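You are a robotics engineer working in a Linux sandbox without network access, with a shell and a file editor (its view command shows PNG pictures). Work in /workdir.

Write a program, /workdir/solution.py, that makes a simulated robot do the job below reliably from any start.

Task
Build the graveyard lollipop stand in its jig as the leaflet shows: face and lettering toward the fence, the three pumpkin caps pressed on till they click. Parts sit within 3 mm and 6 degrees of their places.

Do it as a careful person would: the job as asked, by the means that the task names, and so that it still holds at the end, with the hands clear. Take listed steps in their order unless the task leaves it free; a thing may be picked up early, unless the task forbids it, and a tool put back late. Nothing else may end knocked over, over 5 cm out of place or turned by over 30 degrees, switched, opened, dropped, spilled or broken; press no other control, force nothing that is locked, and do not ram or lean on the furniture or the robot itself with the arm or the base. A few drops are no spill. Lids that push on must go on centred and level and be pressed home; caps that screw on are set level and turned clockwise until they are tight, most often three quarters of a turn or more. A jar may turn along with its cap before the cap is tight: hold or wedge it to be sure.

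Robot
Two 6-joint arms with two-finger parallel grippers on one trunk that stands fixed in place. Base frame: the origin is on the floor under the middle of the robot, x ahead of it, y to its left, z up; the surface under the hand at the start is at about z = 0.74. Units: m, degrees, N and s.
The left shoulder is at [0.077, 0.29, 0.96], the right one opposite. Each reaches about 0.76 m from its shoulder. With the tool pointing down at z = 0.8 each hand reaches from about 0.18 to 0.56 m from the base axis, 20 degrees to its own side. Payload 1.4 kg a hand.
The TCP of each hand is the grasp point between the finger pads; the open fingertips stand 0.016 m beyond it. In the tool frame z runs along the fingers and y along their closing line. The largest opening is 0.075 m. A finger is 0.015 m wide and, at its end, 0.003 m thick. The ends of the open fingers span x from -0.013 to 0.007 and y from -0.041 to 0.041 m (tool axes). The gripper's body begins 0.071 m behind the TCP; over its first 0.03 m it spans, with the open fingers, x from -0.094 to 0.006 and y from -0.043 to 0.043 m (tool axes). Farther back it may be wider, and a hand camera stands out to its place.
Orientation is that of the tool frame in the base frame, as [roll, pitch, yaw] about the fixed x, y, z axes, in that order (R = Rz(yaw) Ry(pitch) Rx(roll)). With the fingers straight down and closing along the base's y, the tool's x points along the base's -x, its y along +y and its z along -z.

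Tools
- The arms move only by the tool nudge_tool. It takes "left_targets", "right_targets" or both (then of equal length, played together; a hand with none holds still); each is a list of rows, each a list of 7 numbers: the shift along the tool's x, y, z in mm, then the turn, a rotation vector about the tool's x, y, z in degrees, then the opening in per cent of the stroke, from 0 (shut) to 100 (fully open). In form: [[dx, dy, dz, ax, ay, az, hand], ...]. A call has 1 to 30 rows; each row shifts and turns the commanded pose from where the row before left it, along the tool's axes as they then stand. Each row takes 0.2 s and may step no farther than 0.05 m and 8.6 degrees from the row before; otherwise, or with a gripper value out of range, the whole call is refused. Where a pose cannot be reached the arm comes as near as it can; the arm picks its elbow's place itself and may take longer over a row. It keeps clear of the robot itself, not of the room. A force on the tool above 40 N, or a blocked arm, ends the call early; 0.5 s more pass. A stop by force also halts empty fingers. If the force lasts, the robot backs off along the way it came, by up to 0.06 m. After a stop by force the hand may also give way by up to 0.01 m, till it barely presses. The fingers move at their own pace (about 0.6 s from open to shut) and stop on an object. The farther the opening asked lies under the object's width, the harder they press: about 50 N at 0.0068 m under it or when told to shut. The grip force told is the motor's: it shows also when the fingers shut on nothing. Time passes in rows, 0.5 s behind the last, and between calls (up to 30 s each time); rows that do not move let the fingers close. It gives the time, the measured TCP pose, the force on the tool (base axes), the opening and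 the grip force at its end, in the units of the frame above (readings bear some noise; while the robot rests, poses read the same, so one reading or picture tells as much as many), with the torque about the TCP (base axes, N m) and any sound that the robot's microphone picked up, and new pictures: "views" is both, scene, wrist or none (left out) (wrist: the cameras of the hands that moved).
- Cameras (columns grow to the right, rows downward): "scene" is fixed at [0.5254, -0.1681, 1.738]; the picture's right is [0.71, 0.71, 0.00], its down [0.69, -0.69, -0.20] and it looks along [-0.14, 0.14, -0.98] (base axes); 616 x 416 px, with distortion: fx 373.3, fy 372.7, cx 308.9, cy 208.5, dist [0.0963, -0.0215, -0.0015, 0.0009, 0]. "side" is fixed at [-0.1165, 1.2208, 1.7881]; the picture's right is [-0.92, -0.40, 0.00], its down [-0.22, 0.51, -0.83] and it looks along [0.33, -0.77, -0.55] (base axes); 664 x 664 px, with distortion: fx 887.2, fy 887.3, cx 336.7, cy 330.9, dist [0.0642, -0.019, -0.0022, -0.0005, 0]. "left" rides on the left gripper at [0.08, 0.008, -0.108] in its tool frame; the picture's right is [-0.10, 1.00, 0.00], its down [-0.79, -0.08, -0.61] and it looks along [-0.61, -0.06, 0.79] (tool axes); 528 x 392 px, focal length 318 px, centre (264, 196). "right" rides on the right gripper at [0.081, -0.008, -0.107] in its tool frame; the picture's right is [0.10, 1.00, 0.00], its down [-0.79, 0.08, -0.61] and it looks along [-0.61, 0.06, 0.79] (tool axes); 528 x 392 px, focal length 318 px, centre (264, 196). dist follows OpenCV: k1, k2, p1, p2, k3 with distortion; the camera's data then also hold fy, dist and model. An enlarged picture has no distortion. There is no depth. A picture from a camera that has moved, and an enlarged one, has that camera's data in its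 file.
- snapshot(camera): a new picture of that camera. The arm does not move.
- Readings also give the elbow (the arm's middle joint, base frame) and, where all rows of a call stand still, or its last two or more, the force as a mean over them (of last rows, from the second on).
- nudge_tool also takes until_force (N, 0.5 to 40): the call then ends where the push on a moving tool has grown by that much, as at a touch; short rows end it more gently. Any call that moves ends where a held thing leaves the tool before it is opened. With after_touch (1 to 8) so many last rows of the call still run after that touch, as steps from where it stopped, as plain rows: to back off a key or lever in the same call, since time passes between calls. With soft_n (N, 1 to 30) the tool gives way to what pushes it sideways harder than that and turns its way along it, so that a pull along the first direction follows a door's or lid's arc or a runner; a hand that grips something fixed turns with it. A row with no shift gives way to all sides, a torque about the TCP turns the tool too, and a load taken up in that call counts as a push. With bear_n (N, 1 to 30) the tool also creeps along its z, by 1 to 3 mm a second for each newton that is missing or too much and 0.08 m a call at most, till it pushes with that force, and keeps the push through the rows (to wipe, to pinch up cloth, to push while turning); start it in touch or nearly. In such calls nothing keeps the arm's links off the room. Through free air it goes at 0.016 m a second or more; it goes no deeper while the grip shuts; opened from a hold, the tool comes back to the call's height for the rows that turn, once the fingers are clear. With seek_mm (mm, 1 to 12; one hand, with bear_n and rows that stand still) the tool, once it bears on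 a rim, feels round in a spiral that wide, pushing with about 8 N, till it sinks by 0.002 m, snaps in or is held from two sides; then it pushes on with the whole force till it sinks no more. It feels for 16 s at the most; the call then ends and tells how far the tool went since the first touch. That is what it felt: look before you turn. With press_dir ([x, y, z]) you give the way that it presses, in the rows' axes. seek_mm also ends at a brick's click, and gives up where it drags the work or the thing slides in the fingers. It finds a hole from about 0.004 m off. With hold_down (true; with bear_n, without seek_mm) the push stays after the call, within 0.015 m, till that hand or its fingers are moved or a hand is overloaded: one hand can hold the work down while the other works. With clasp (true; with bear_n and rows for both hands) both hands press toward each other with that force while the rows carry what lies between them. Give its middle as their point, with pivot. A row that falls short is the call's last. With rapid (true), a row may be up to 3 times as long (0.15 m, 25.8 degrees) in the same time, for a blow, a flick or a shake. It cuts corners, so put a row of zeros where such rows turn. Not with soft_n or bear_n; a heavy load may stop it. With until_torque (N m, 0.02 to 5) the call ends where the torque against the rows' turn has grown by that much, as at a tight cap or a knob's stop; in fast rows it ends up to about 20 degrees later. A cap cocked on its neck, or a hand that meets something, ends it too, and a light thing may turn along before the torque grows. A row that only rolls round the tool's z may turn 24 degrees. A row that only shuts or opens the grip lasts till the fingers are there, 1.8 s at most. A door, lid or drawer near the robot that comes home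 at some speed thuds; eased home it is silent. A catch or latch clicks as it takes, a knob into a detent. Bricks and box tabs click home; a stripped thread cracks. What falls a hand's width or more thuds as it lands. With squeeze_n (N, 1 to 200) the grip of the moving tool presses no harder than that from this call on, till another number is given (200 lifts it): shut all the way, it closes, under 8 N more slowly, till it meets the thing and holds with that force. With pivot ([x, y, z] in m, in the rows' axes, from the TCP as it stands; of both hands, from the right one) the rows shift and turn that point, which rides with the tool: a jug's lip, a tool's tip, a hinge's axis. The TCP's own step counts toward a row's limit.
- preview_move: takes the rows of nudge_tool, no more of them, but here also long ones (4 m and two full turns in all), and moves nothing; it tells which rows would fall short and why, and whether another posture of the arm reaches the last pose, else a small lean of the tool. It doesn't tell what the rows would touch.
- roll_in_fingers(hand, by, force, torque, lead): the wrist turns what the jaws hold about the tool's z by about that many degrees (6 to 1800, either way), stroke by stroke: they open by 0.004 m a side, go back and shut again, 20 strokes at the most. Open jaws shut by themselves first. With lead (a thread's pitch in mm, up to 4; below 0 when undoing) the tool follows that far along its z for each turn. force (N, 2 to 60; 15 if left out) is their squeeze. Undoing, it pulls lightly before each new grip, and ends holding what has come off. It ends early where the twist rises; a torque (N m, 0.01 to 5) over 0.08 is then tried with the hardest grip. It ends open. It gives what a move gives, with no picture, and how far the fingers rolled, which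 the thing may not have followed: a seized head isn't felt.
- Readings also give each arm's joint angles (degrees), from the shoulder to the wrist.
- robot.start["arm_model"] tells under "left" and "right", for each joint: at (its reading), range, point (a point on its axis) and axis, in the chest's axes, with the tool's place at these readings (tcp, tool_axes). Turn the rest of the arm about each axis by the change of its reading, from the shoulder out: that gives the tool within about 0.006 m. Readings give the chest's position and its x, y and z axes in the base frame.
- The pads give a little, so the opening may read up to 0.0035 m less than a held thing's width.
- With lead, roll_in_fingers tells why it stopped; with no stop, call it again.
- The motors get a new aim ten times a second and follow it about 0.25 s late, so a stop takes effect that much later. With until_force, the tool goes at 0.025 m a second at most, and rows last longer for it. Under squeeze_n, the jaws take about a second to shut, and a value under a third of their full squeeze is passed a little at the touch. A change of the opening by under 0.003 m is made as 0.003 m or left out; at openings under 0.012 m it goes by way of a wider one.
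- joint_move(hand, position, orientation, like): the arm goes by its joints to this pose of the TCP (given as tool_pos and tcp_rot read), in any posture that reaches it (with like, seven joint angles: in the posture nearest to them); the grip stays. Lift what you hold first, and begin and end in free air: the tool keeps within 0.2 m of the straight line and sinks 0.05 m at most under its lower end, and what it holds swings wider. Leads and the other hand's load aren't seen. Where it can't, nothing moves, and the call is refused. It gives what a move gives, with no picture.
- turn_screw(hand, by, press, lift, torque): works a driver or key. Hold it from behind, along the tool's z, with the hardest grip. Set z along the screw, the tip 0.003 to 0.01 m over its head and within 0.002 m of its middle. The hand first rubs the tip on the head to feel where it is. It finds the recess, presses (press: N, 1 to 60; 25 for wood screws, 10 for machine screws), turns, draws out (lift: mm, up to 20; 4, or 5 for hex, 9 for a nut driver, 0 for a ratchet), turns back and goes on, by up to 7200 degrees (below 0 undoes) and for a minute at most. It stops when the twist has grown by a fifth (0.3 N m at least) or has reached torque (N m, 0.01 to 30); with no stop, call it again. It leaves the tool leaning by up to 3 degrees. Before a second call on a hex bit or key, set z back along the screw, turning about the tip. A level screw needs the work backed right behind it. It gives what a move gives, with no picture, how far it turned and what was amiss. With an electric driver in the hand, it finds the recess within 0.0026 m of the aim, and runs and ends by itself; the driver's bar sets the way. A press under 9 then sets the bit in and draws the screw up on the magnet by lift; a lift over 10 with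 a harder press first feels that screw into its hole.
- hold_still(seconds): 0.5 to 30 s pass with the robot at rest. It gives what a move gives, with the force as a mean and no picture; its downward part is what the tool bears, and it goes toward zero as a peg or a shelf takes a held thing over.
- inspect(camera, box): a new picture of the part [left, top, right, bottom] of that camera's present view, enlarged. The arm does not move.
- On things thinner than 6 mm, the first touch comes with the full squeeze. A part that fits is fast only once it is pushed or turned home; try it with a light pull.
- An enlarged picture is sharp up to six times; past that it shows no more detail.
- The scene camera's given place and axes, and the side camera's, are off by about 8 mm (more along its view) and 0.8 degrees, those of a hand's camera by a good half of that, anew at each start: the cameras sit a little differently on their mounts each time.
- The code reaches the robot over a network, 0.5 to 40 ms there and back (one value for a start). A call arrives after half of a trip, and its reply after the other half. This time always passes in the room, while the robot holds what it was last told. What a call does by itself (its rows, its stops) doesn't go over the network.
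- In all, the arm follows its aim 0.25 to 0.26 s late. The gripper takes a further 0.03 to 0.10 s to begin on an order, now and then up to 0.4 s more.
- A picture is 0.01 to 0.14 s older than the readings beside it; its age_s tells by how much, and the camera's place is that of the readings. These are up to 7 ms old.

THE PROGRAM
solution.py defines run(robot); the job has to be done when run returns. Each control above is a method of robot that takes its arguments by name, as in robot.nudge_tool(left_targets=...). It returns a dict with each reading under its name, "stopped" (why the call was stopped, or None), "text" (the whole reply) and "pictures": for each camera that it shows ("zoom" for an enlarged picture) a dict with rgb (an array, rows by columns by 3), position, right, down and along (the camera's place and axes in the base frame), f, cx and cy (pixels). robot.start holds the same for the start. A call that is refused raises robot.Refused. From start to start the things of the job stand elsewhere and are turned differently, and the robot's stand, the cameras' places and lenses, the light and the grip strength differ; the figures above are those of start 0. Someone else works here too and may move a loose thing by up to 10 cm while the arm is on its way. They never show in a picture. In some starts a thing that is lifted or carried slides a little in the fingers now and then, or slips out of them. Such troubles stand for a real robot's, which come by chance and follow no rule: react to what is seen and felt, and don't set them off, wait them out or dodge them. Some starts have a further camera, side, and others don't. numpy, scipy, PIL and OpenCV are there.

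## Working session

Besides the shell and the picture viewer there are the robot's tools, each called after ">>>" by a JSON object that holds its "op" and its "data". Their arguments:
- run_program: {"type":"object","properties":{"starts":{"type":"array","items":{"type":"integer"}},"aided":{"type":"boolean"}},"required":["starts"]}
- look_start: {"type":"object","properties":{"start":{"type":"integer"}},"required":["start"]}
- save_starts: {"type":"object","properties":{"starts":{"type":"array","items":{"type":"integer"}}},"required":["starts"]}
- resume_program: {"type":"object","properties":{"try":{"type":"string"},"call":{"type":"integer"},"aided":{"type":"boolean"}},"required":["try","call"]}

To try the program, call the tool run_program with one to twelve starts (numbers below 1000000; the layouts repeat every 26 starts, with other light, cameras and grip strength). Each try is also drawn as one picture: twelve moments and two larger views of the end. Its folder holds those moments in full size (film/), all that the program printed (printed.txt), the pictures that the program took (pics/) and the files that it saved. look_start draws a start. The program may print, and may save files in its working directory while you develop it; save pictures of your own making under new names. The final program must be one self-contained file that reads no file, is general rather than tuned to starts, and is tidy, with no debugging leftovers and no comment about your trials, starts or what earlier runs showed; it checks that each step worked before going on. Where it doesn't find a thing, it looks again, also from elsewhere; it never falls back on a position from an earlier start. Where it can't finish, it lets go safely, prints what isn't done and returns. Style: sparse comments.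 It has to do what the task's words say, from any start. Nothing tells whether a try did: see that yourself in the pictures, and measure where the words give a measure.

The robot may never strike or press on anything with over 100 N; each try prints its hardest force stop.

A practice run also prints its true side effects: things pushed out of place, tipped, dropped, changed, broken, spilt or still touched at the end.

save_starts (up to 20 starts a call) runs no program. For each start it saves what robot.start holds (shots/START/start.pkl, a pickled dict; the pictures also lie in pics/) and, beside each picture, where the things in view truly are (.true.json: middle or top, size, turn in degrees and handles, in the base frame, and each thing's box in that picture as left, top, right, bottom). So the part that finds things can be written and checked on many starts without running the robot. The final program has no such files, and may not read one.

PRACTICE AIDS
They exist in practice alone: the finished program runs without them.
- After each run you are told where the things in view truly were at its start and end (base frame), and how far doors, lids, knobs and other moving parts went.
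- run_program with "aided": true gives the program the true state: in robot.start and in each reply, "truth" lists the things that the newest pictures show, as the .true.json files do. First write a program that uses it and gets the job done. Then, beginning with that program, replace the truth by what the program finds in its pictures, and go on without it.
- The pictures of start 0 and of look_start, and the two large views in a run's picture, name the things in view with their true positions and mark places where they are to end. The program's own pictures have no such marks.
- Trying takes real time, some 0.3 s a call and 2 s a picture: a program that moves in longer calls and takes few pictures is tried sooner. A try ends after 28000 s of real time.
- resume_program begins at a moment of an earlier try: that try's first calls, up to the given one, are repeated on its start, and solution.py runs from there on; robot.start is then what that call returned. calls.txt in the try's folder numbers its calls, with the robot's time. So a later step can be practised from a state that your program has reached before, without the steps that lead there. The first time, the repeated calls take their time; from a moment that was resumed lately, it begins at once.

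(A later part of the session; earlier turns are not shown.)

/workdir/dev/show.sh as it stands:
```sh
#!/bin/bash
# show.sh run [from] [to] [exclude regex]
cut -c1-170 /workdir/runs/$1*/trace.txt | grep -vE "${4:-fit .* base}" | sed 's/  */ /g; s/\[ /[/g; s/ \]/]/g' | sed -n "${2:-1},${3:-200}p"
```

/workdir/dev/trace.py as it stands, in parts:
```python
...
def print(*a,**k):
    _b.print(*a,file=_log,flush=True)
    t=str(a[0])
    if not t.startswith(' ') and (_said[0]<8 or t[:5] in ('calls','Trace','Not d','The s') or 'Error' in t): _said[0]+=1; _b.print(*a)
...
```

```bash
cd /workdir && cat src/70_plan.py; cat dev/trace.py dev/harness.py
```

```text
# ------------------------------------------------------------------- grips

APPROACH, LIFT, HOVER = 0.045, 0.022, 0.004
PICK_PLAY, RELEASE_PLAY = 0.014, 0.008
HANDS_APART = 0.003
ROUND = np.arange(0, 360, 15)


def flat(edges, faces):
    """Pinches across a flat part's edges (z, width, cost) and on its faces (y, z, cost)."""
    return ([((0, 0, z), rz(90), width, cost) for z, width, cost in edges]
            + [((0, side * y, z), rz(0), 9, cost) for y, z, cost in faces for side in {1, 1 - 2 * bool(y)}])


# Per kind: pinches (middle, frame whose x is the closing line, width, cost) and the turns that leave it the same.
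PINCHES = {
    'pegged': (flat([(120, 58, 0.8), (121, 22, 0.6), (28, 27, 0.2)], [(24, 108, 0.6), (33, 72, 0.6), (0, 35, 0)]), (0, 180)),
    'forked': (flat([(120, 58, 0.8), (120, 18, 0.6), (73, 25, 0.6)], [(24, 108, 0.3), (33, 72, 0.3), (0, 125, 0.3), (9, 25, 0.3)]), (0, 180)),
    'ghost': (flat([(67, 36, 0.2), (71, 36, 0.3), (15, 43, 0.3)], [(0, 75, 0.1), (11, 15, 0.1)])
              + [((0, 0, 71), rx(-skew) @ rz(90 - skew), 37, 0.3 + skew / 40) for skew in (4, 8, 12)], (0,)),
    'round': (flat([(24, 44, 0), (33, 44, 0.2)], [(0, 48, 0.1), (12, 25, 0.1)]), (0,)),
    'pointed': (flat([(25, 44, 0), (35, 44, 0.2)], [(0, 52, 0.1), (12, 25, 0.1)]), (0,)),
    'cross': (flat([(64, 16, 0.3), (49, 44, 0.1), (26, 16, 0)], [(0, 62, 0.1), (14, 49, 0.1)]), (0,)),
    'post': ([((0, 0, 12), rz(0), 15, 0), ((0, 0, 17), rz(0), 15, 0.1), ((0, 0, 33), rz(0), 8, 0.5), ((0, 0, -8), rz(0), 9.6, 0.7)], ROUND),
    'rail': ([((0, y, 4.5), rz(0), 20, abs(y) / 80) for y in (-75, -50, -25, 0, 25, 50, 75)], (0, 180)),
    'cap': ([((0, 0, 9), rz(0), 24, 0), ((0, 0, 12), rz(0), 24, 0.2)], ROUND),
}
for colour in STICK_HOLES:
    PINCHES[colour] = ([((0, 0, 90), ry(lean), 26, 0.3 + lean / 100) for lean in (0, 25, 50)]
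                       + [((0, 0, z), rz(0), 4, 0.9 - z / 100) for z in (15, 30, 45, 57)], ROUND)

# Round parts may also be pinched askew: stretch of the axis, width, and whether the part then swings into line.
STRETCHES = {'post': [(5, 18, 15, True), (28, 37, 8, True)], 'cap': [(8, 11, 24, True)],
             **{colour: [(6, 66, 4, True), (89.5, 89.5, 26, False)] for colour in STICK_HOLES}}


class Grip:
    """A hand's hold on a part: the tool's pose in the part's frame, and how much wider the fingers come."""

    def __init__(self, arm, pose, width, play=PICK_PLAY, settled=None):
        self.arm, self.pose, self.width, self.play = arm, pose, width, play
        self.settled = pose if settled is None else settled


@functools.lru_cache(None)
def pinches_for(kind):
    """Tool poses in the part's frame (by pinch and turn), widths and costs."""
    pinches, turns = PINCHES[kind]
    flip, about, depth = grid((0, 180) if len(turns) < 3 else (0,), np.arange(0, 360, 10), (2.0, 7.0, 11.0, 13.0))
    poses = np.concatenate([frame(None, np.array(middle) * MM) @ axes @ rx(about) @ rz(flip - 90) @ shift(z=-depth * MM)
                            for middle, axes, _, _ in pinches])
    widths = np.repeat([pinch[2] * MM for pinch in pinches], len(depth))
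    costs = np.concatenate([pinch[3] + 0.008 * (depth - 2) ** 2 + 0.6 * (depth > 12) for pinch in pinches])
    part = [Thing(kind, np.eye(4))]
    good = gap_to_things(hand_at(poses, widths), HAND[:, 3], part) > -0.8 * MM
    for back in (0, 0.012, 0.025, APPROACH):
        good &= gap_to_things(hand_at(poses @ shift(z=-back), widths + RELEASE_PLAY), HAND[:, 3], part) > 2.5 * MM
    return rz(turns) @ poses[good, None], widths[good], costs[good]


def crowding(gap, least):
    return np.where(gap > least, 2.0 * np.exp(-np.abs(gap - least) / (4 * MM)), np.inf)


def reach_costs(arm, tools, widths, things, rise, play, least=2.5 * MM):
    """Cost of each tool pose, with the way in along the fingers and the way up."""
    size = tools.shape[:-2]
    tools, widths = tools.reshape(-1, 4, 4), np.broadcast_to(widths, size).ravel()
    alive = np.arange(len(tools))
    strain, gap = np.zeros(len(tools)), np.full(len(tools), FAR)
    stations = [(0, 0, play), (0, APPROACH, play), (0, 0.015, play), (0, 0.03, play)]
    stations += [(h, 0, 0) for h in np.linspace(rise, 0, int(rise / 0.02) + 1, endpoint=False)]
    postures = []
    for up, back, _ in stations:
        q = np.full((len(tools), 6), np.nan)
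        q[alive] = arm.inverse(shift(z=up) @ tools[alive] @ shift(z=-back))
        strain[alive] = np.maximum(strain[alive], arm.strain(q[alive]))
        alive = alive[np.isfinite(strain[alive])]
        postures.append(q)
    for q, (_, _, extra) in zip(postures, stations):
        X = arm_at(arm, q[alive], np.minimum(widths[alive] + extra, WIDE))
        gap[alive] = np.minimum(gap[alive], gap_to_room(X, RADII, things))
        alive = alive[gap[alive] > least]
    return (strain + crowding(gap, least)).reshape(size)


def pick_costs(arm, kind, pose, things, lift=LIFT, among=slice(None)):
    """Cost, by pinch and turn, of taking a part that lies at the pose."""
    poses, widths, costs = (values[among] for values in pinches_for(kind))
    return reach_costs(arm, pose @ poses, widths[:, None], things, lift, PICK_PLAY) + costs[:, None]


def held_costs(arm, poses, things, rise):
    """Cost of putting the held part at each of the poses."""
    return reach_costs(arm, poses @ inv(arm.grip), arm.span, things, rise, RELEASE_PLAY, -1.5 * MM)


def easiest_grip(rig, part, things):
    """The cost and grip of the easiest way to take a part, whatever is to come after."""
    poses, widths, _ = pinches_for(part.kind)
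    costs = np.array([pick_costs(arm, part.kind, part.pose, things) for arm in rig.arms])
    hand, k, turn = np.unravel_index(costs.argmin(), costs.shape)
    return costs.min(), Grip(rig.arms[hand], poses[k, turn], widths[k])


def stretched_grip(rig, part):
    """The best of all pinches, however skew or tight, on a round part that is hard to get at; or None."""
    things, least, best = rig.loose(part), 14.0, None
    for arm, (first, last, width, swings) in itertools.product(rig.arms, STRETCHES.get(part.kind, ())):
        toward = part.pose[:3, 3] - mount(arm.hand)
        bearing = np.arctan2(toward[1], toward[0]) / DEG
        # Yaw, tilt and roll; then, in mm, the spot on the axis, where it lies between the pads, and the play.
        low = np.array([bearing - 60, 0, -130, first, -2, -3, 4, 6])
        high = np.array([bearing + 60, 80, 130, last, 3.5, 3, 13.5, 30])
        x = RNG.uniform(low, high, (20000, 8))
        for spread in (0.08, 0.06, 0.04, 0.03, 0.02, 0.015, 0.01, 0.01, 0.005, 0):
            tools = tool_pose(*x[:, :3].T)
            tools[:, :3, 3] = apply(part.pose, x[:, 3:4] * MM * UP)
            tools = tools @ shift(*-x[:, 4:7].T * MM)
            skew = np.abs(90 - angle(tools[:, :3, 1], part.pose[:3, 2]))
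            q = arm.inverse(np.array([tools, tools @ shift(z=-0.012), tools @ shift(z=-0.035), shift(z=LIFT) @ tools]))
            cost = arm.strain(q).max(0) + swings * (skew / 25) ** 2 + np.exp((x[:, 6] - 13) / 2) + np.exp(x[:, 4] - 4)
            keep = np.flatnonzero(cost < 7)[:1500]
            if not len(keep):
                break
            X = arm_at(arm, q[:, keep], (width + x[keep, 7]) * MM)
            room = np.min([gap_to_room(each, RADII, things) for each in X], 0)
            own = np.min([gap_to_things(each, RADII, [part]) for each in X[:3]], 0)
            cost = cost[keep] + 2 * np.exp(1.3 - room / (1.5 * MM)) + 2 * np.exp(1.7 - own / (1.2 * MM))
            order = keep[np.argsort(cost)[:25]]
            k = order[0]
            if cost.min() < least:
                R = frame((inv(tools[k]) @ part.pose)[:3, :3])
                R = swing(R[:3, 2], R[:3, 2] * (1, 1 - swings, 1)) @ R
                held = shift(x[k, 4] * MM, 0, x[k, 6] * MM) @ R @ shift(z=-x[k, 3] * MM)
                least, best = cost.min(), Grip(arm, inv(part.pose) @ tools[k], width * MM, x[k, 7] * MM, inv(held))
            x = np.repeat(x[order], 20, 0)
            x = np.clip(x + RNG.normal(0, spread, x.shape) * (high - low), low, high)
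    return best


def hands_gap(old, new):
    """Gap between the hands as one takes over from the other."""
    back = shift(z=-np.array([0, 0.012, 0.025, APPROACH]))
    r = HAND[:, 3]
    return min(gap_to_spheres(hand_at(new.pose @ back, min(new.width + new.play, WIDE)), r, hand_at(old.pose, old.width), r).min(),
               gap_to_spheres(hand_at(old.pose @ back, old.width + RELEASE_PLAY), r, hand_at(new.pose, new.width), r).min())


class Planner:
    """Chooses how a part gets from where it is to a step's place: by one hand, or passed between them."""

    PASSING = 2.0

    def __init__(self, rig, part, step):
        self.rig, self.part = rig, part
        self.rise = step.rise + 2 * HOVER
        self.turns = rz(PINCHES[part.kind][1])
        self.target = step.goal(rig.base.pose)
        self.poses, self.widths, self.costs = pinches_for(part.kind)
        self.things = rig.loose(part)
        self.placing = {arm: (reach_costs(arm, self.target @ self.poses, self.widths[:, None], self.things, self.rise, RELEASE_PLAY)
                              .min(1) + 2 * self.costs + self.softness(self.poses[:, 0])) for arm in rig.arms}
        self.easy = {arm: self.easy_poses(arm) for arm in rig.arms}

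    def softness(self, poses):
        """Cost of a leaning hand, which gives way, where the part has to be pressed on."""
        return (self.part.kind == 'cap') * (angle(poses[..., :3, 2], -UP) / 28) ** 2

    def direct(self, arm):
        """Cost of placing the part as it is held, and the part's best turn for it."""
        costs = held_costs(arm, self.target @ self.turns, self.things, self.rise)
        return costs.min() + self.softness(inv(arm.grip)), self.turns[costs.argmin()]

    def easy_poses(self, arm, count=6000):
        """Easy tool poses between the arms."""
        tools = tool_pose(SIDE[arm.hand] * RNG.uniform(-20, 130, count), RNG.uniform(-10, 110, count), RNG.uniform(-180, 180, count))
        tools[:, :3, 3] = RNG.uniform((0.28, -0.12, 0.88), (0.5, 0.12, 1.02), (count, 3))
        return tools[arm.strain(arm.inverse(tools)) < 0.3]

    def meeting(self, old, new):
        """Cost of passing the part from one grip to another, and the giver's tool pose for it."""
        gap = hands_gap(old, new)
        if gap < HANDS_APART:
            return np.inf, None
        giver, taker = old.arm, new.arm
        gives = self.easy[giver]
        takes = gives @ inv(old.pose) @ new.pose
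        cost = taker.strain(taker.inverse(takes)) + 3 * (gives[:, 2, 3] - 0.88)
        for k in np.argsort(cost)[:8]:
            if cost[k] > 1.5:
                break
            back = shift(z=-np.array([0, APPROACH]))
            qg, qt = giver.inverse(gives[k] @ back), taker.inverse(takes[k] @ back)
            strain = giver.strain(qg).max() + taker.strain(qt).max()
            if strain < 1.5:
                G, T = arm_at(giver, qg, old.width), arm_at(taker, qt, WIDE)
                skin = apply(gives[k] @ inv(old.pose), SKINS[self.part.kind])[None]
                limbs = slice(len(HAND), None)
                room = min(gap_to_room(np.vstack([G, T]), RADII, self.things).min(),
                           gap_to_room(skin, np.zeros(skin.shape[1]), self.things)[0],
                           gap_to_spheres(G[:, limbs], RADII[limbs], T[0], RADII).min(),
                           gap_to_spheres(T[:, limbs], RADII[limbs], G[0], RADII).min())
                if room > 0.02:
                    return self.PASSING + strain + 1.5 * np.exp(-(gap - HANDS_APART) / (6 * MM)), gives[k]
        return np.inf, None

    def passes(self, old, costs, bound, most=3, patience=150):
        """The best ways to pass the part into a grip of the other hand: (cost, grip, giver's pose)."""
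        facing = self.poses[..., :3, 2] @ old.pose[:3, 2]
        spacing = norm(self.poses[..., :3, 3] - old.pose[:3, 3], axis=-1)
        guess = costs[:, None] + 0.7 * (facing + 0.4) ** 2 + np.exp(-spacing / 0.03) + RNG.uniform(0, 0.5, facing.shape)
        found = []
        for flat_index in np.argsort(guess, axis=None)[:patience]:
            k, turn = np.unravel_index(flat_index, guess.shape)
            if not costs[k] + self.PASSING < bound:
                continue
            new = Grip(self.rig.other(old.arm), self.poses[k, turn], self.widths[k])
            cost, pose = self.meeting(old, new)
            if np.isfinite(cost):
                found.append((cost + costs[k], new, pose))
                if len(found) == most:
                    break
        return sorted(found, key=lambda way: way[0])

    def onward(self, grip, bound=np.inf, twice=True):
        """The cheapest pass on the way from a grip to the place, or None."""
        ways = self.passes(grip, self.placing[self.rig.other(grip.arm)], bound)
        bound = min([bound] + [way[0] for way in ways])
        rest = self.placing[grip.arm].min() + self.PASSING
        if twice and rest + self.PASSING < bound:
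            for cost, middle, pose in self.passes(grip, self.costs, bound - rest, 6, 300):
                then = self.passes(middle, self.placing[grip.arm], bound - cost, 2, 80)
                if then:
                    ways.append((cost + then[0][0], middle, pose))
        return min(ways, key=lambda way: way[0], default=None)

    def pick(self, lift=LIFT, spurned=(), passing=True):
        """The cost and the first grip of the best way; the grip is None if there is no way."""
        least, best, starts = np.inf, None, []
        for arm in self.rig.arms:
            costs = pick_costs(arm, self.part.kind, self.part.pose, self.things, lift)
            for failed in spurned:
                costs += 1.5 * (failed.arm is arm) * (angle(self.poses[..., :3, 2], failed.pose[:3, 2]) < 15)
            for k in np.flatnonzero(np.isfinite(costs.min(1))):
                cost, grip = costs[k].min(), Grip(arm, self.poses[k, costs[k].argmin()], self.widths[k])
                starts.append((cost, grip))
                if cost + self.placing[arm][k] < least:
                    least, best = cost + self.placing[arm][k], grip
        starts.sort(key=lambda start: start[0])
        for twice in (False, True) if passing else ():
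            tried = []
            for cost, grip in starts:
                if len(tried) > (3 if twice else 10) or cost + self.PASSING > least:
                    break
                if not any(old.arm is grip.arm and norm(twist(inv(old.pose) @ grip.pose) * (20, 20, 20, 1, 1, 1)) < 0.45
                           for old in tried):
                    tried.append(grip)
                    way = self.onward(grip, least - cost, twice)
                    if way and cost + way[0] < least:
                        least, best = cost + way[0], grip
        return least, best

    def free_spots(self, count=4):
        """Roomy spots on the bench before the base."""
        x, y = grid(np.arange(-0.29, -0.14, 0.015), np.arange(-0.2, 0.33, 0.015))
        X = apply(self.rig.base.pose, np.c_[x, y, 0 * x]) * (1, 1, 0) + TABLE_Z * UP
        X = X[X[:, 0] > 0.24]
        size = self.part.shape.radius
        cost = 2 * norm(X[:, :2] - (0.33, 0), axis=1)
        for margin in (0.0, 0.025, 0.05):
            cost += 2 * (1 - gap_to_things(X[:, None], np.array([size + margin]), self.things) / FAR)
        spots = []
        for k in np.argsort(cost):
            if cost[k] < cost.min() + 2.5 and all(norm(X[k] - spot) > 0.05 for spot in spots):
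                spots.append(X[k])
        return spots[:count]

    def ways_to_rest(self, arm, rests):
        """Cost, pose and height of release for the held part at the free spots, turned as in the rests."""
        options = []
        for spot, turn in itertools.product(self.free_spots(), rests):
            rest = rested(self.part.kind, turn)
            rest = shift(*-apply(rest, self.part.shape.middle)[:2]) @ rest
            yaws = np.arange(0, 360, 20) if turn is not UPRIGHT or len(self.turns) < 3 else np.zeros(1)
            for drop in (0.0,) if turn is UPRIGHT else (0.0, 0.012, 0.03):
                poses = (frame(None, spot + drop * UP) @ rz(yaws) @ rest)[:, None] @ self.turns
                costs = held_costs(arm, poses, self.things, LIFT) + 80 * drop + 2 * (turn is not rests[0])
                options += [(row.min(), each[row.argmin()], drop) for row, each in zip(costs, poses) if np.isfinite(row.min())]
        return options

    def resting_place(self, arm):
        """Where to let go of the held part so that it can be taken up well from there; or None."""
        kind = self.part.kind
        options = self.ways_to_rest(arm, [turn for turn in LOOKS[kind][2] if turn is not UPRIGHT or kind not in RACK_PLACES])
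        for lean in (70, 50, 25):
            options = options or self.ways_to_rest(arm, ry([lean, -lean, 180 - lean, lean - 180]))
        least, best = np.inf, None
        for cost, pose, drop in sorted(options, key=lambda option: option[0])[:30]:
            then = 6.0
            for hand, placing in self.placing.items():
                among = np.argsort(placing)[:np.isfinite(placing).sum()]
                among = among[::len(among) // 70 + 1]
                then = min(then, (pick_costs(hand, kind, shift(z=-drop) @ pose, self.things, among=among).min(1) + placing[among])
                           .min(initial=np.inf))
            if cost + then < least:
                least, best = cost + then, pose
        return best
import builtins as _b, pickle as _pk, time as _tm
_log=open('trace.txt','w'); _said=[0]
def print(*a,**k):
    _b.print(*a,file=_log,flush=True)
    t=str(a[0])
    if not t.startswith(' ') and (_said[0]<8 or t[:5] in ('calls','Trace','Not d','The s') or 'Error' in t): _said[0]+=1; _b.print(*a)
def mmdeg(M): return twist(M)*np.repeat([1000,57.3],3)
_Fit=Fit; _nfit=[0]; _quiet=[0]
def overlay(view,shape,pose,blockers):
    im=np.ascontiguousarray((255*(view.raw[:,:,::-1]/255)**0.7).astype(np.uint8))
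    o=Outline(shape,pose,view,blockers,200)
    for uv,k in zip(o.uv,o.kind): cv2.circle(im,(int((uv[0]-.5)*16),int((uv[1]-.5)*16)),10,[(255,255,0),(255,0,255),(0,255,255)][k],-1,cv2.LINE_AA,4)
    return cv2.resize(im,(528,392))
class Fit(_Fit):
    def __init__(s,shape,guess,views,blockers=(),start=None):
        _Fit.__init__(s,shape,guess,views,blockers,start)
        if _quiet[0]: return
        _nfit[0]+=1
        kind=[k for k,v in SHAPES.items() if v is shape]+['?']
        if kind[0]!='base' or s.support<0.7:
            print(f'      fit {_nfit[0]} {kind[0]} sup {s.support:.2f} n {s.points} z {s.z.round(1)} sd {s.guess.spread(s.pose[:3,3])*1000:.2f}')
            if s.support>0.45 and kind[0]!='base':
              with open('edges.pkl','ab') as f:
                for v in views:
                    pose=v.eye.pose@inv(s.eyes[v.eye])@s.pose; o=Outline(shape,pose,v,blockers,300)
                    if len(o) and v.f>600:
                        off,st=o.match(12); L=inv(pose)@v.eye.pose; ray=np.c_[(o.uv+off[:,None]*o.normal-v.centre)/v.f,np.ones(len(o))]@L[:3,:3].T
                        inn=sample(v.logs,(o.uv+(off-5*np.where(o.kind==MARK,-1,1))[:,None]*o.normal)[None])[0]
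                        _pk.dump((kind[0],_nfit[0],o.X,o.kind,o.material,L[:3,3],unit(ray),st,inn,s.guess.spread(s.pose[:3,3])),f)
            I=[overlay(v,shape,v.eye.pose@inv(s.eyes[v.eye])@s.pose,blockers) for v in views[-6:]]
            I+=[I[0]*0]*(len(I)%2)
            cv2.imwrite(f'fit_{_nfit[0]:03d}_{kind[0]}.jpg',np.hstack([np.vstack(I[k:k+2]) for k in range(0,len(I),2)]),[cv2.IMWRITE_JPEG_QUALITY,80])
def _trace(self,tag,a,pose,goal,arm):
    print(f'    {tag}',np.round(np.array(a)*(1 if tag=='push' else 1000),1),mmdeg(inv(goal)@pose).round(1) if tag!='push' else (arm.pose[:3,3]*1000).round(1),'F',arm.force,'w',round(arm.width*1000,1),'CLICK' if self.rig.clicked else '')
Hands.trace=_trace
Survey.trace=lambda s,p,f: print('    find',p.kind,f and (round(f.merit,2),(apply(inv(s.rig.base.pose)@f.pose,anchor(p.kind))*1000).round(),round(angle(f.pose[:3,2],UP))))
def _wrap(cls,name,show):
    f=getattr(cls,name)
    def g(self,*a,**k):
        print(f'  [{self.rig.robot.n}] {name}',show(self,*a,**k)); return f(self,*a,**k)
    setattr(cls,name,g)
def _desc(pose,g): return f"tilt {angle((pose@g)[:3,2],-UP):.0f} at {(apply(g,[0,0,0.007])*1000).round()}"
_wrap(Hands,'pick',lambda s,part,g,*a:f'{g.arm.hand} {part.kind} w{g.width*1000:.0f} play {g.play*1000:.0f} '+_desc(part.pose,g.pose))
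_wrap(Hands,'hand_over',lambda s,g,p:f'to {g.arm.hand} w{g.width*1000:.0f} '+_desc(np.eye(4),g.pose)+f' gap {hands_gap(s.rig.other(g.arm).hold(),g)*1000:.1f}')
_wrap(Hands,'insert',lambda s,arm,st,t:f'{arm.hand} '+_desc(st.goal(s.rig.base.pose),inv(arm.grip)))
_wrap(Hands,'let_go',lambda s,arm,*o:f'{arm.hand} w {arm.width*1000:.1f} F {arm.force}')
_wrap(Hands,'examine',lambda s,p,*a:f'{p.kind} {(apply(inv(s.rig.base.pose)@p.pose,anchor(p.kind))*1000).round()} tilt {angle(p.pose[:3,2],UP):.0f}')
for _n in ('set_down','present'): _wrap(Hands,_n,lambda s,arm,p:arm.hand)
for _n in ('seek','reseat','review','recover'): _wrap(Job,_n,lambda s,*a:'')
_upd=Survey.update
def _update(s,view,wanted):
    _quiet[0]=1; _upd(s,view,wanted); _quiet[0]=0
    im=np.ascontiguousarray(view.raw[:,:,::-1])
    for t in s.rig.loose():
        if t.kind in SHAPES:
            for uv in Outline(t.shape,t.pose,view,s.rig.blockers(t),60).uv: cv2.circle(im,(int(uv[0]),int(uv[1])),1,(255,255,0),-1)
    cv2.imwrite(f'survey_{s.rig.robot.n:04d}.jpg',im,[cv2.IMWRITE_JPEG_QUALITY,80])
    print(f'  [{s.rig.robot.n}] survey lost:',[t.kind for t in s.rig.things if t.lost])
Survey.update=_update
def _begin(s,step):
    k=s.steps.index(step); print(' STEP',k,step.kind); checkpoint(s,k)
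Job.begin=_begin
_work=Job.work
def _w(s): checkpoint(s,'w'); _work(s)
Job.work=_w
import pickle as _pk, time as _tm, traceback as _tb
class Logged:
    def __init__(s,robot):
        s._r=robot; s.start=robot.start; s.Refused=robot.Refused; s.n=0; s.f=open('log.pkl','wb'); s.t0=_tm.time(); s.wait=0; s.put('start',{},robot.start)
    def put(s,name,kw,r):
        r=dict(r)
        if r.get('pictures'): r['pictures']={k:dict(p,rgb=cv2.imencode('.jpg',p['rgb'],[cv2.IMWRITE_JPEG_QUALITY,97])[1]) for k,p in r['pictures'].items()}
        _pk.dump((name,kw,r),s.f); s.f.flush()
    def __getattr__(s,name):
        def call(**kw):
            t=_tm.time(); r=getattr(s._r,name)(**kw); s.wait+=_tm.time()-t; s.n+=1; s.put(name,kw,r); s.last=r; return r
        return call
class _P(_pk.Pickler):
    def persistent_id(s,o):
        if isinstance(o,Logged): return ('robot',)
        if isinstance(o,Shape):
            for k,v in SHAPES.items():
                if v is o: return ('shape',k)
        if isinstance(o,type) and globals().get(o.__name__) is o: return ('class',o.__name__)
class _U(_pk.Unpickler):
    def persistent_load(s,p): return s.robot if p[0]=='robot' else SHAPES[p[1]] if p[0]=='shape' else globals()[p[1]]
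def checkpoint(job,tag):
    with open(f'state_{tag}.pkl','wb') as f: _P(f).dump((job.rig.robot.n,job))
    print(f'  checkpoint {tag} call {job.rig.robot.n}')
def restore(robot,run,tag):
    import glob
    u=_U(open(glob.glob(f'/workdir/runs/{run}*/state_{tag}.pkl')[0],'rb')); u.robot=robot; n,job=u.load()
    if robot is not None:
        robot.n=n; was=[a.reading for a in job.rig.arms]; job.rig.note(robot.start); print('restored',[round(norm((a.reading-w)[:3,3])*1000,2) for a,w in zip(job.rig.arms,was)])
    return job
_run=run
def run(robot):
    np.set_printoptions(precision=3,suppress=True,linewidth=200)
    L=Logged(robot)
    try: _run(L)
    except Exception: print('Traceback',_tb.format_exc()[-350:])
    print('calls',L.n,'real',round(_tm.time()-L.t0),'in calls',round(L.wait))
```

```bash
cd /workdir && ls runs | tail -8; cat dev/brief.sh; awk '/STEP 4/{f=1} f{print}' runs/030_start7/trace.txt | cut -c1-150 | head -70
```

```text
028_start7
029_start3
030_start1
030_start2
030_start4
030_start6
030_start7
030_start8
#!/bin/bash
# brief.sh run fromRegex toRegex : compact trace
/workdir/dev/show.sh $1 1 9000 "fit .*base|find |survey|checkpoint|let_go|shut|push|${4:-xxx}" | awk -v a="$2" -v b="$3" '$0~a{p=1} p&&$0~b{exit} p' | sed 's/F \[[^]]*\]//; s/ z \[.*//; s/hover \[[^]]*\]/hov/' | cut -c1-100 | awk '/ fit /{printf "%s:%s%s ",$2,substr($3,1,2),substr($5,2); next} {print}'
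 STEP 4 red
  checkpoint 4 call 819
  [828] survey lost: []
  [828] examine red [-194.   96.  -15.] tilt 83
      fit 194 red sup 0.82 n 1148 z [-0.1  0.1 -0.1  0.4 -0.3  0. ] sd 1.34
      fit 195 red sup 0.82 n 1148 z [ 0.3  0.1 -0.1  0.4 -0.3  0.2] sd 1.34
      fit 196 red sup 0.47 n 630 z [ 1.1 -0.2 -0.1  0.2  1.1 -0.2] sd 1.74
      fit 197 red sup 0.40 n 697 z [ 0.6  0.2  0.  -0.2 -0.  -0.5] sd 1.77
      fit 198 red sup 0.52 n 652 z [ 0.7 -0.4 -0.4  0.4 -0.1  0.3] sd 1.76
    result 290.2 [-309.5  121.3   -5.8   32.6   78.   -33.8] F [-0.8 -0.1 -0.5] w 74.9 
  [837] pick right red w26 play 14 tilt 13 at [-4.  1. 91.]
      fit 199 red sup 0.76 n 600 z [-0.8  0.  -0.1 -0.1 -0.3  0. ] sd 2.26
      fit 200 red sup 0.78 n 1747 z [ 0.4  0.1 -0.5  0.1  0.4 -0.1] sd 0.64
    shut [ 0.3  0.  -0.6] [ 0.4  0.3 -0.7 -0.2  0.1 -0.2] F [ 0.2  0.5 -0.6] w 25.7 
  [851] insert right tilt 72 at [-4.  1. 91.]
      fit 203 red sup 0.62 n 709 z [ 0.9  0.4 -0.8  0.2  0.9 -1.6] sd 0.34
      fit 204 red sup 0.62 n 707 z [ 0.3  0.5 -0.3  0.3  0.3 -1. ] sd 0.35
      fit 205 red sup 0.63 n 706 z [ 0.2  0.5 -0.2  0.2  0.1 -0.5] sd 0.35
    hover [-7.  -5.8 31.7] [-7.  -5.8 31.7 -3.8  3.  -0.2] F [ 1.  -0.5  1.2] w 25.7 
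      fit 208 red sup 0.50 n 920 z [ 0.1  0.1 -0.4  0.3 -0.  -0.3] sd 0.34
      fit 209 red sup 0.60 n 774 z [-0.5  2.1  1.  -1.4 -1.4  0.6] sd 0.32
      fit 210 red sup 0.58 n 730 z [-0.2  1.3  0.6 -1.9 -0.7 -0.1] sd 3.50
    hover [17.9 12.1 25.3] [17.9 12.1 25.3  3.8 -8.2  8.5] F [0.  0.3 0.3] w 25.7 
      fit 213 red sup 0.53 n 860 z [ 0.7 -1.7 -0.3  0.6  0.7  0.1] sd 0.42
      fit 214 red sup 0.69 n 698 z [ 0.7 -1.3 -0.1  0.8 -0.7  0.5] sd 0.30
    hover [ 9.5 -3.5 25.9] [ 9.5 -3.5 25.9 -0.3 -6.7 -1.4] F [-0.3  0.2  0.3] w 25.6 
      fit 217 red sup 0.59 n 728 z [ 0.   0.4  1.5  0.8 -2.1  0.5] sd 0.33
      fit 218 red sup 0.61 n 814 z [ 0.8 -0.2 -0.7  0.4 -1.1  0.2] sd 0.37
      fit 219 red sup 0.61 n 817 z [ 0.4 -0.  -0.4  0.4 -0.4  0.3] sd 0.38
    hover [11.4 -0.1 23.6] [11.4 -0.1 23.6 -0.3 -6.  -0.2] F [ 0.   0.5 -0.7] w 25.6 
      fit 222 red sup 0.58 n 676 z [-0.9  0.4  0.7  0.6 -1.9  0.3] sd 0.28
      fit 223 red sup 0.55 n 675 z [ 0.1  0.2  0.4  0.  -0.7  0. ] sd 0.38
      fit 224 red sup 0.56 n 681 z [ 0.3  0.2 -0.2  0.  -0.5 -0.1] sd 0.39
    hover [11.1  0.4 27.3] [11.1  0.4 27.3 -0.4 -5.3  0.7] F [-1.3 -0.6 -0.3] w 25.6 
    lower 15.3 [ 0.5  0.3 16.4  0.  -0.1  0.1] F [-1.5 -1.2  0.4] w 25.6 
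    lower 7.4 [ 3.8 -1.3 12.4 -0.3 -0.5  0.1] F [-1.4 -1.7 -0.3] w 25.6 
    lower 3.4 [ 5.3 -1.4 11.9 -0.3 -0.8  0.1] F [-0.1  0.6  2. ] w 25.6 
    circle 11.9 [-0.9  0.2 11.5  0.1  0.3 -0. ] F [-0.8 -0.3  0.3] w 25.6 
    lower 2.5 [ 6.8 -1.8 11.7 -0.4 -1.4 -0.2] F [1.3 1.1 1.5] w 25.6 
    circle 11.7 [-1.8  0.9 10.3  0.2  0.5  0. ] F [ 0.1 -0.6  0.5] w 25.6 
      fit 227 red sup 0.54 n 648 z [-0.2  0.2  2.1  0.7 -1.9  0.6] sd 0.35
      fit 228 red sup 0.45 n 694 z [ 0.3  0.4  0.9 -0.  -0.6 -0.1] sd 0.48
      fit 229 red sup 0.59 n 652 z [ 0.3  0.4  0.7 -0.3 -0.3 -0.4] sd 0.38
    hover [10.9 -0.2 19. ] [10.9 -0.2 19.  -0.  -5.1  5.8] F [ 0.2 -0.5 -0.1] w 25.6 
      fit 232 red sup 0.54 n 602 z [-0.6  0.2  1.   0.5 -1.7  0.4] sd 0.41
      fit 233 red sup 0.58 n 618 z [ 0.1  0.4  0.8 -0.  -0.7 -0.2] sd 0.40
      fit 234 red sup 0.40 n 802 z [-0.1  0.6  1.2 -0.9  0.2 -1. ] sd 0.54
      fit 235 red sup 0.39 n 609 z [ 1.   0.6  1.6 -0.8 -0.3 -1.3] sd 0.74
    hover [10.7  0.3 24.6] [10.7  0.3 24.6 -0.3 -4.8  0.3] F [ 0.2  0.3 -1.6] w 25.6 
      fit 238 red sup 0.56 n 529 z [-1.  -0.1  0.7  0.6 -1.9  0.5] sd 0.36
      fit 239 red sup 0.62 n 542 z [ 0.3  0.8  1.4 -0.1 -0.7 -0.5] sd 0.48
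      fit 240 red sup 0.58 n 501 z [ 0.6  0.8  1.4 -0.6 -0.5 -1.2] sd 0.78
    hover [10.7 -0.4 19. ] [10.7 -0.4 19.  -0.4 -4.6  4.1] F [-1.4 -0.4 -0.2] w 25.4 
      fit 243 red sup 0.57 n 517 z [-0.2  0.3  0.8  0.6 -1.6  0.4] sd 0.49
      fit 244 red sup 0.59 n 542 z [ 0.4  0.6  1.1  0.  -0.7 -0.4] sd 0.52
      fit 245 red sup 0.55 n 455 z [ 0.2  0.6  1.3 -0.4 -0.3 -1. ] sd 0.74
    hover [ 9.5 -1.7 25. ] [ 9.5 -1.7 25.  -0.6 -4.4  0.1] F [0.2 0.6 0.4] w 25.4 
      fit 248 red sup 0.54 n 526 z [-0.9 -0.3  0.4  0.6 -1.7  0.5] sd 0.50
      fit 249 red sup 0.57 n 483 z [ 0.3  0.6  1.5  0.1 -0.7 -0.4] sd 0.89
      fit 250 red sup 0.60 n 483 z [ 0.3  0.5  1.2 -0.2 -0.4 -0.8] sd 0.43
  [953] insert right tilt 28 at [-22.   7. 121.]
      fit 253 red sup 0.35 n 838 z [ 0.6 -0.4 -0.3 -0.5  2.  -0.2] sd 0.52
      fit 254 red sup 0.43 n 913 z [-1.2 -0.6 -1.2 -0.6  2.6  0.2] sd 0.39
      fit 255 red sup 0.55 n 386 z [-0.9  0.5  3.4 -0.2 -0.4 -1.2] sd 0.66
      fit 256 red sup 0.39 n 365 z [-0.7  0.2  3.2 -0.2 -0.2 -0.9] sd 0.90
    hover [ 29.9 -10.3  13.4] [ 29.9 -10.3  13.4  -1.8  -3.9  10.6] F [0.4 0.8 0.3] w 25.4 
      fit 259 red sup 0.29 n 931 z [ 0.2  0.5  0.7 -0.2  0.3 -0.4] sd 0.27
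      fit 260 red sup 0.45 n 423 z [-2.6 -0.2  2.   0.5 -0.7  0.3] sd 0.73
      fit 261 red sup 0.49 n 380 z [-1.2  0.1  2.5  0.1 -0.3 -0.4] sd 0.64
      fit 262 red sup 0.51 n 456 z [-0.7  0.2  3.3 -0.  -0.2 -0.7] sd 0.36
```

```bash
cd /workdir && python3 - <<'E'
import cv2,numpy as np,glob
I=[cv2.imread(glob.glob(f'runs/030_start7/fit_{k}_*.jpg')[0]) for k in (203,214)]
print([i.shape for i in I]); cv2.imwrite('/tmp/s.png',np.vstack(I))
E
sed -n 95,158p src/20_shapes.py
```

```text
[(784, 1056, 3), (784, 1056, 3)]
    return np.stack([np.full(14, -4.5), y - wide * np.cos(a), z + high * np.sin(a)], 1), np.array([-1.0, 0, 0])


def made_of(material, pieces):
    return [(material, corners) for corners in pieces]


# Places on the base: x away from the fence, y to the left, mm from its middle.
SLOTS = {'pegged': (20, -90), 'ghost': (50, -18), 'round': (-2, 98), 'cross': (-2, 40), 'pointed': (-2, -18)}
STICK_HOLES = {'yellow': (50, 112), 'purple': (50, 74), 'red': (50, 36)}
POST_HOLES = [(-52, -105), (-52, 0), (-52, 105)]

TAB = [('wood', block((-4.5, 4.5), (-12, 12), (-13.8, 0)) + block((-3.4, 3.4), (-10.9, 10.9), (-15,)))]
BRANCHES = (both_sides([(12.9, 48), (29.7, 60), (26.3, 67.5), (12.5, 63.2)])
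            + both_sides([(29.7, 60), (41.7, 83), (35.5, 84.7), (26.3, 67.5)])
            + both_sides([(12.4, 83.7), (23.5, 96), (18.5, 102.5), (11.4, 98.2)])
            + both_sides([(23.5, 96), (29.5, 119), (23.2, 121), (18.5, 102.5)]))


def lollipop(colour):
    ball = [(3.2, 75.3), (10.1, 79.5), (12.8, 85.7), (12.8, 93), (9.9, 100), (2.5, 103)]
    return Shape([('stick', lathe([(2, 0), (2, 67)], 16)), (colour, lathe([(5.7, 66.8), (2.6, 75.3)], 16)),
                  (colour, lathe(ball, 16))], rough=0.25)


SHAPES = {
    'base': Shape([('green', block((-70, 70), (-130, 130), (-26, 0)))],
                  [slot(*p) for p in SLOTS.values()] + [ring(*p, 0, 2.4, 12) for p in STICK_HOLES.values()]
                  + [ring(*p, 0, 5.2) for p in POST_HOLES], floor=-1),
    'pegged': Shape(TAB + made_of('bark', [mirrored([(16.5, 0), (13.8, 12)]), mirrored([(13.8, 12), (12.8, 60)])]
                                  + both_sides([(5, 60), (12.8, 60), (12.5, 84), (11, 128), (6.5, 128), (5, 125)]) + BRANCHES)),
    'forked': Shape(made_of('bark', both_sides([(6.5, 0), (16.5, 0), (13.8, 12), (5, 12), (5, 3)])
                            + both_sides([(13.8, 12), (12.8, 62), (5, 62), (5, 12)])
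                            + [mirrored([(12.8, 62), (12.5, 84), (11.6, 100), (9, 130), (0, 142)])] + BRANCHES)),
    'ghost': Shape(TAB + made_of('white', [mirrored([(23, 0), (20, 30)]),
                                           plate([(20, 30), (-20, 30)] + arch(18, 70, 10))]
                                 + both_sides([(20, 30), (29, 43), (25, 49), (19, 46)])),
                   [eye(-6, 74, 3.2, 4.4), eye(6, 74, 3.2, 4.4), eye(0, 62, 3.4, 5)]),
    'round': Shape(TAB + made_of('stone', [plate([(22, 0), (-22, 0)] + arch(22, 38, 10))])),
    'cross': Shape(TAB + made_of('stone', [mirrored([(18, 0), (18, 8), (8, 12)]), mirrored([(8, 12), (8, 72)]),
                                           mirrored([(22, 42), (22, 56)])])),
    'pointed': Shape(TAB + made_of('stone', [mirrored([(22, 0), (22, 42), (13, 57), (0, 68)])])),
    'yellow': lollipop('yellow'), 'purple': lollipop('purple'), 'red': lollipop('red'),
    'post': Shape([('wood', lathe([(4.8, -14), (4.8, 0)])), ('black', lathe([(7.5, 0), (7.5, 22)])),
                   ('wood', lathe([(4, 22), (4, 41), (3, 42)]))]),
    'rail': Shape([('black', block((-10, 10), (-122, 122), (0, 9)))], [ring(0, y, 9, 4.8) for _, y in POST_HOLES]),
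    'cap': Shape([('orange', lathe([(9.1, 0), (11.7, 3.3), (11.7, 13.7), (9.1, 17)], 16)),
                  ('green', lathe([(2.3, 17), (1.9, 23)], 12))], [(ring(0, 0, 0, 4.2)[0][::-1], -UP)], rough=0.35),
    'rack': Shape([('pine', block((-135.5, 135.5), (-75, 75), (-19.5, 0)))], floor=-1),
    'tray': Shape([('pine', block((-92.5, 92.5), (-75, 75), (-19.5, 0)))],
                  [ring(x, y, 0, r, 12) for x in (-67.5, -2.5, 62.5) for y, r in ((0, 5.2), (-54, 2.4))], floor=-1),
    'blocks': Shape([('pine', block((-20, 20), (y - 6, y + 6), (-11.5, 0))) for y in (-71, 71)]),
    'leaflet': Shape([('paper', block((0, 3), (-208, 208), (0, 304)))]),
}

# The finger on the tool's +y side, shut.
FINGER = Shape(made_of('black', [
    [(-5, 0, 16), (6, 0, 16), (-4, 3, 16), (6, 3, 16), (-33, 0, -13), (6, 0, -13), (-30, 9.5, -13), (6, 9.5, -13)],
    [(-33, 0, -13), (6, 0, -13), (-30, 9.5, -13), (6, 9.5, -13), (-60, 1, -40), (6, 1, -40), (-60, 19, -40), (6, 19, -40)],
    [(-60, 1, -40), (6, 1, -40), (-60, 19, -40), (6, 19, -40)] + block((-94, 6), (2, 27), (-68, -53))]))
PALM = Shape(made_of('black', [block((-94, 6), (-43, 43), (-87, -63)), block((-94, -16), (-28, 28), (-200, -87)),
                               block((-16, 100), (-18, 18), (-134, -116))]))
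```

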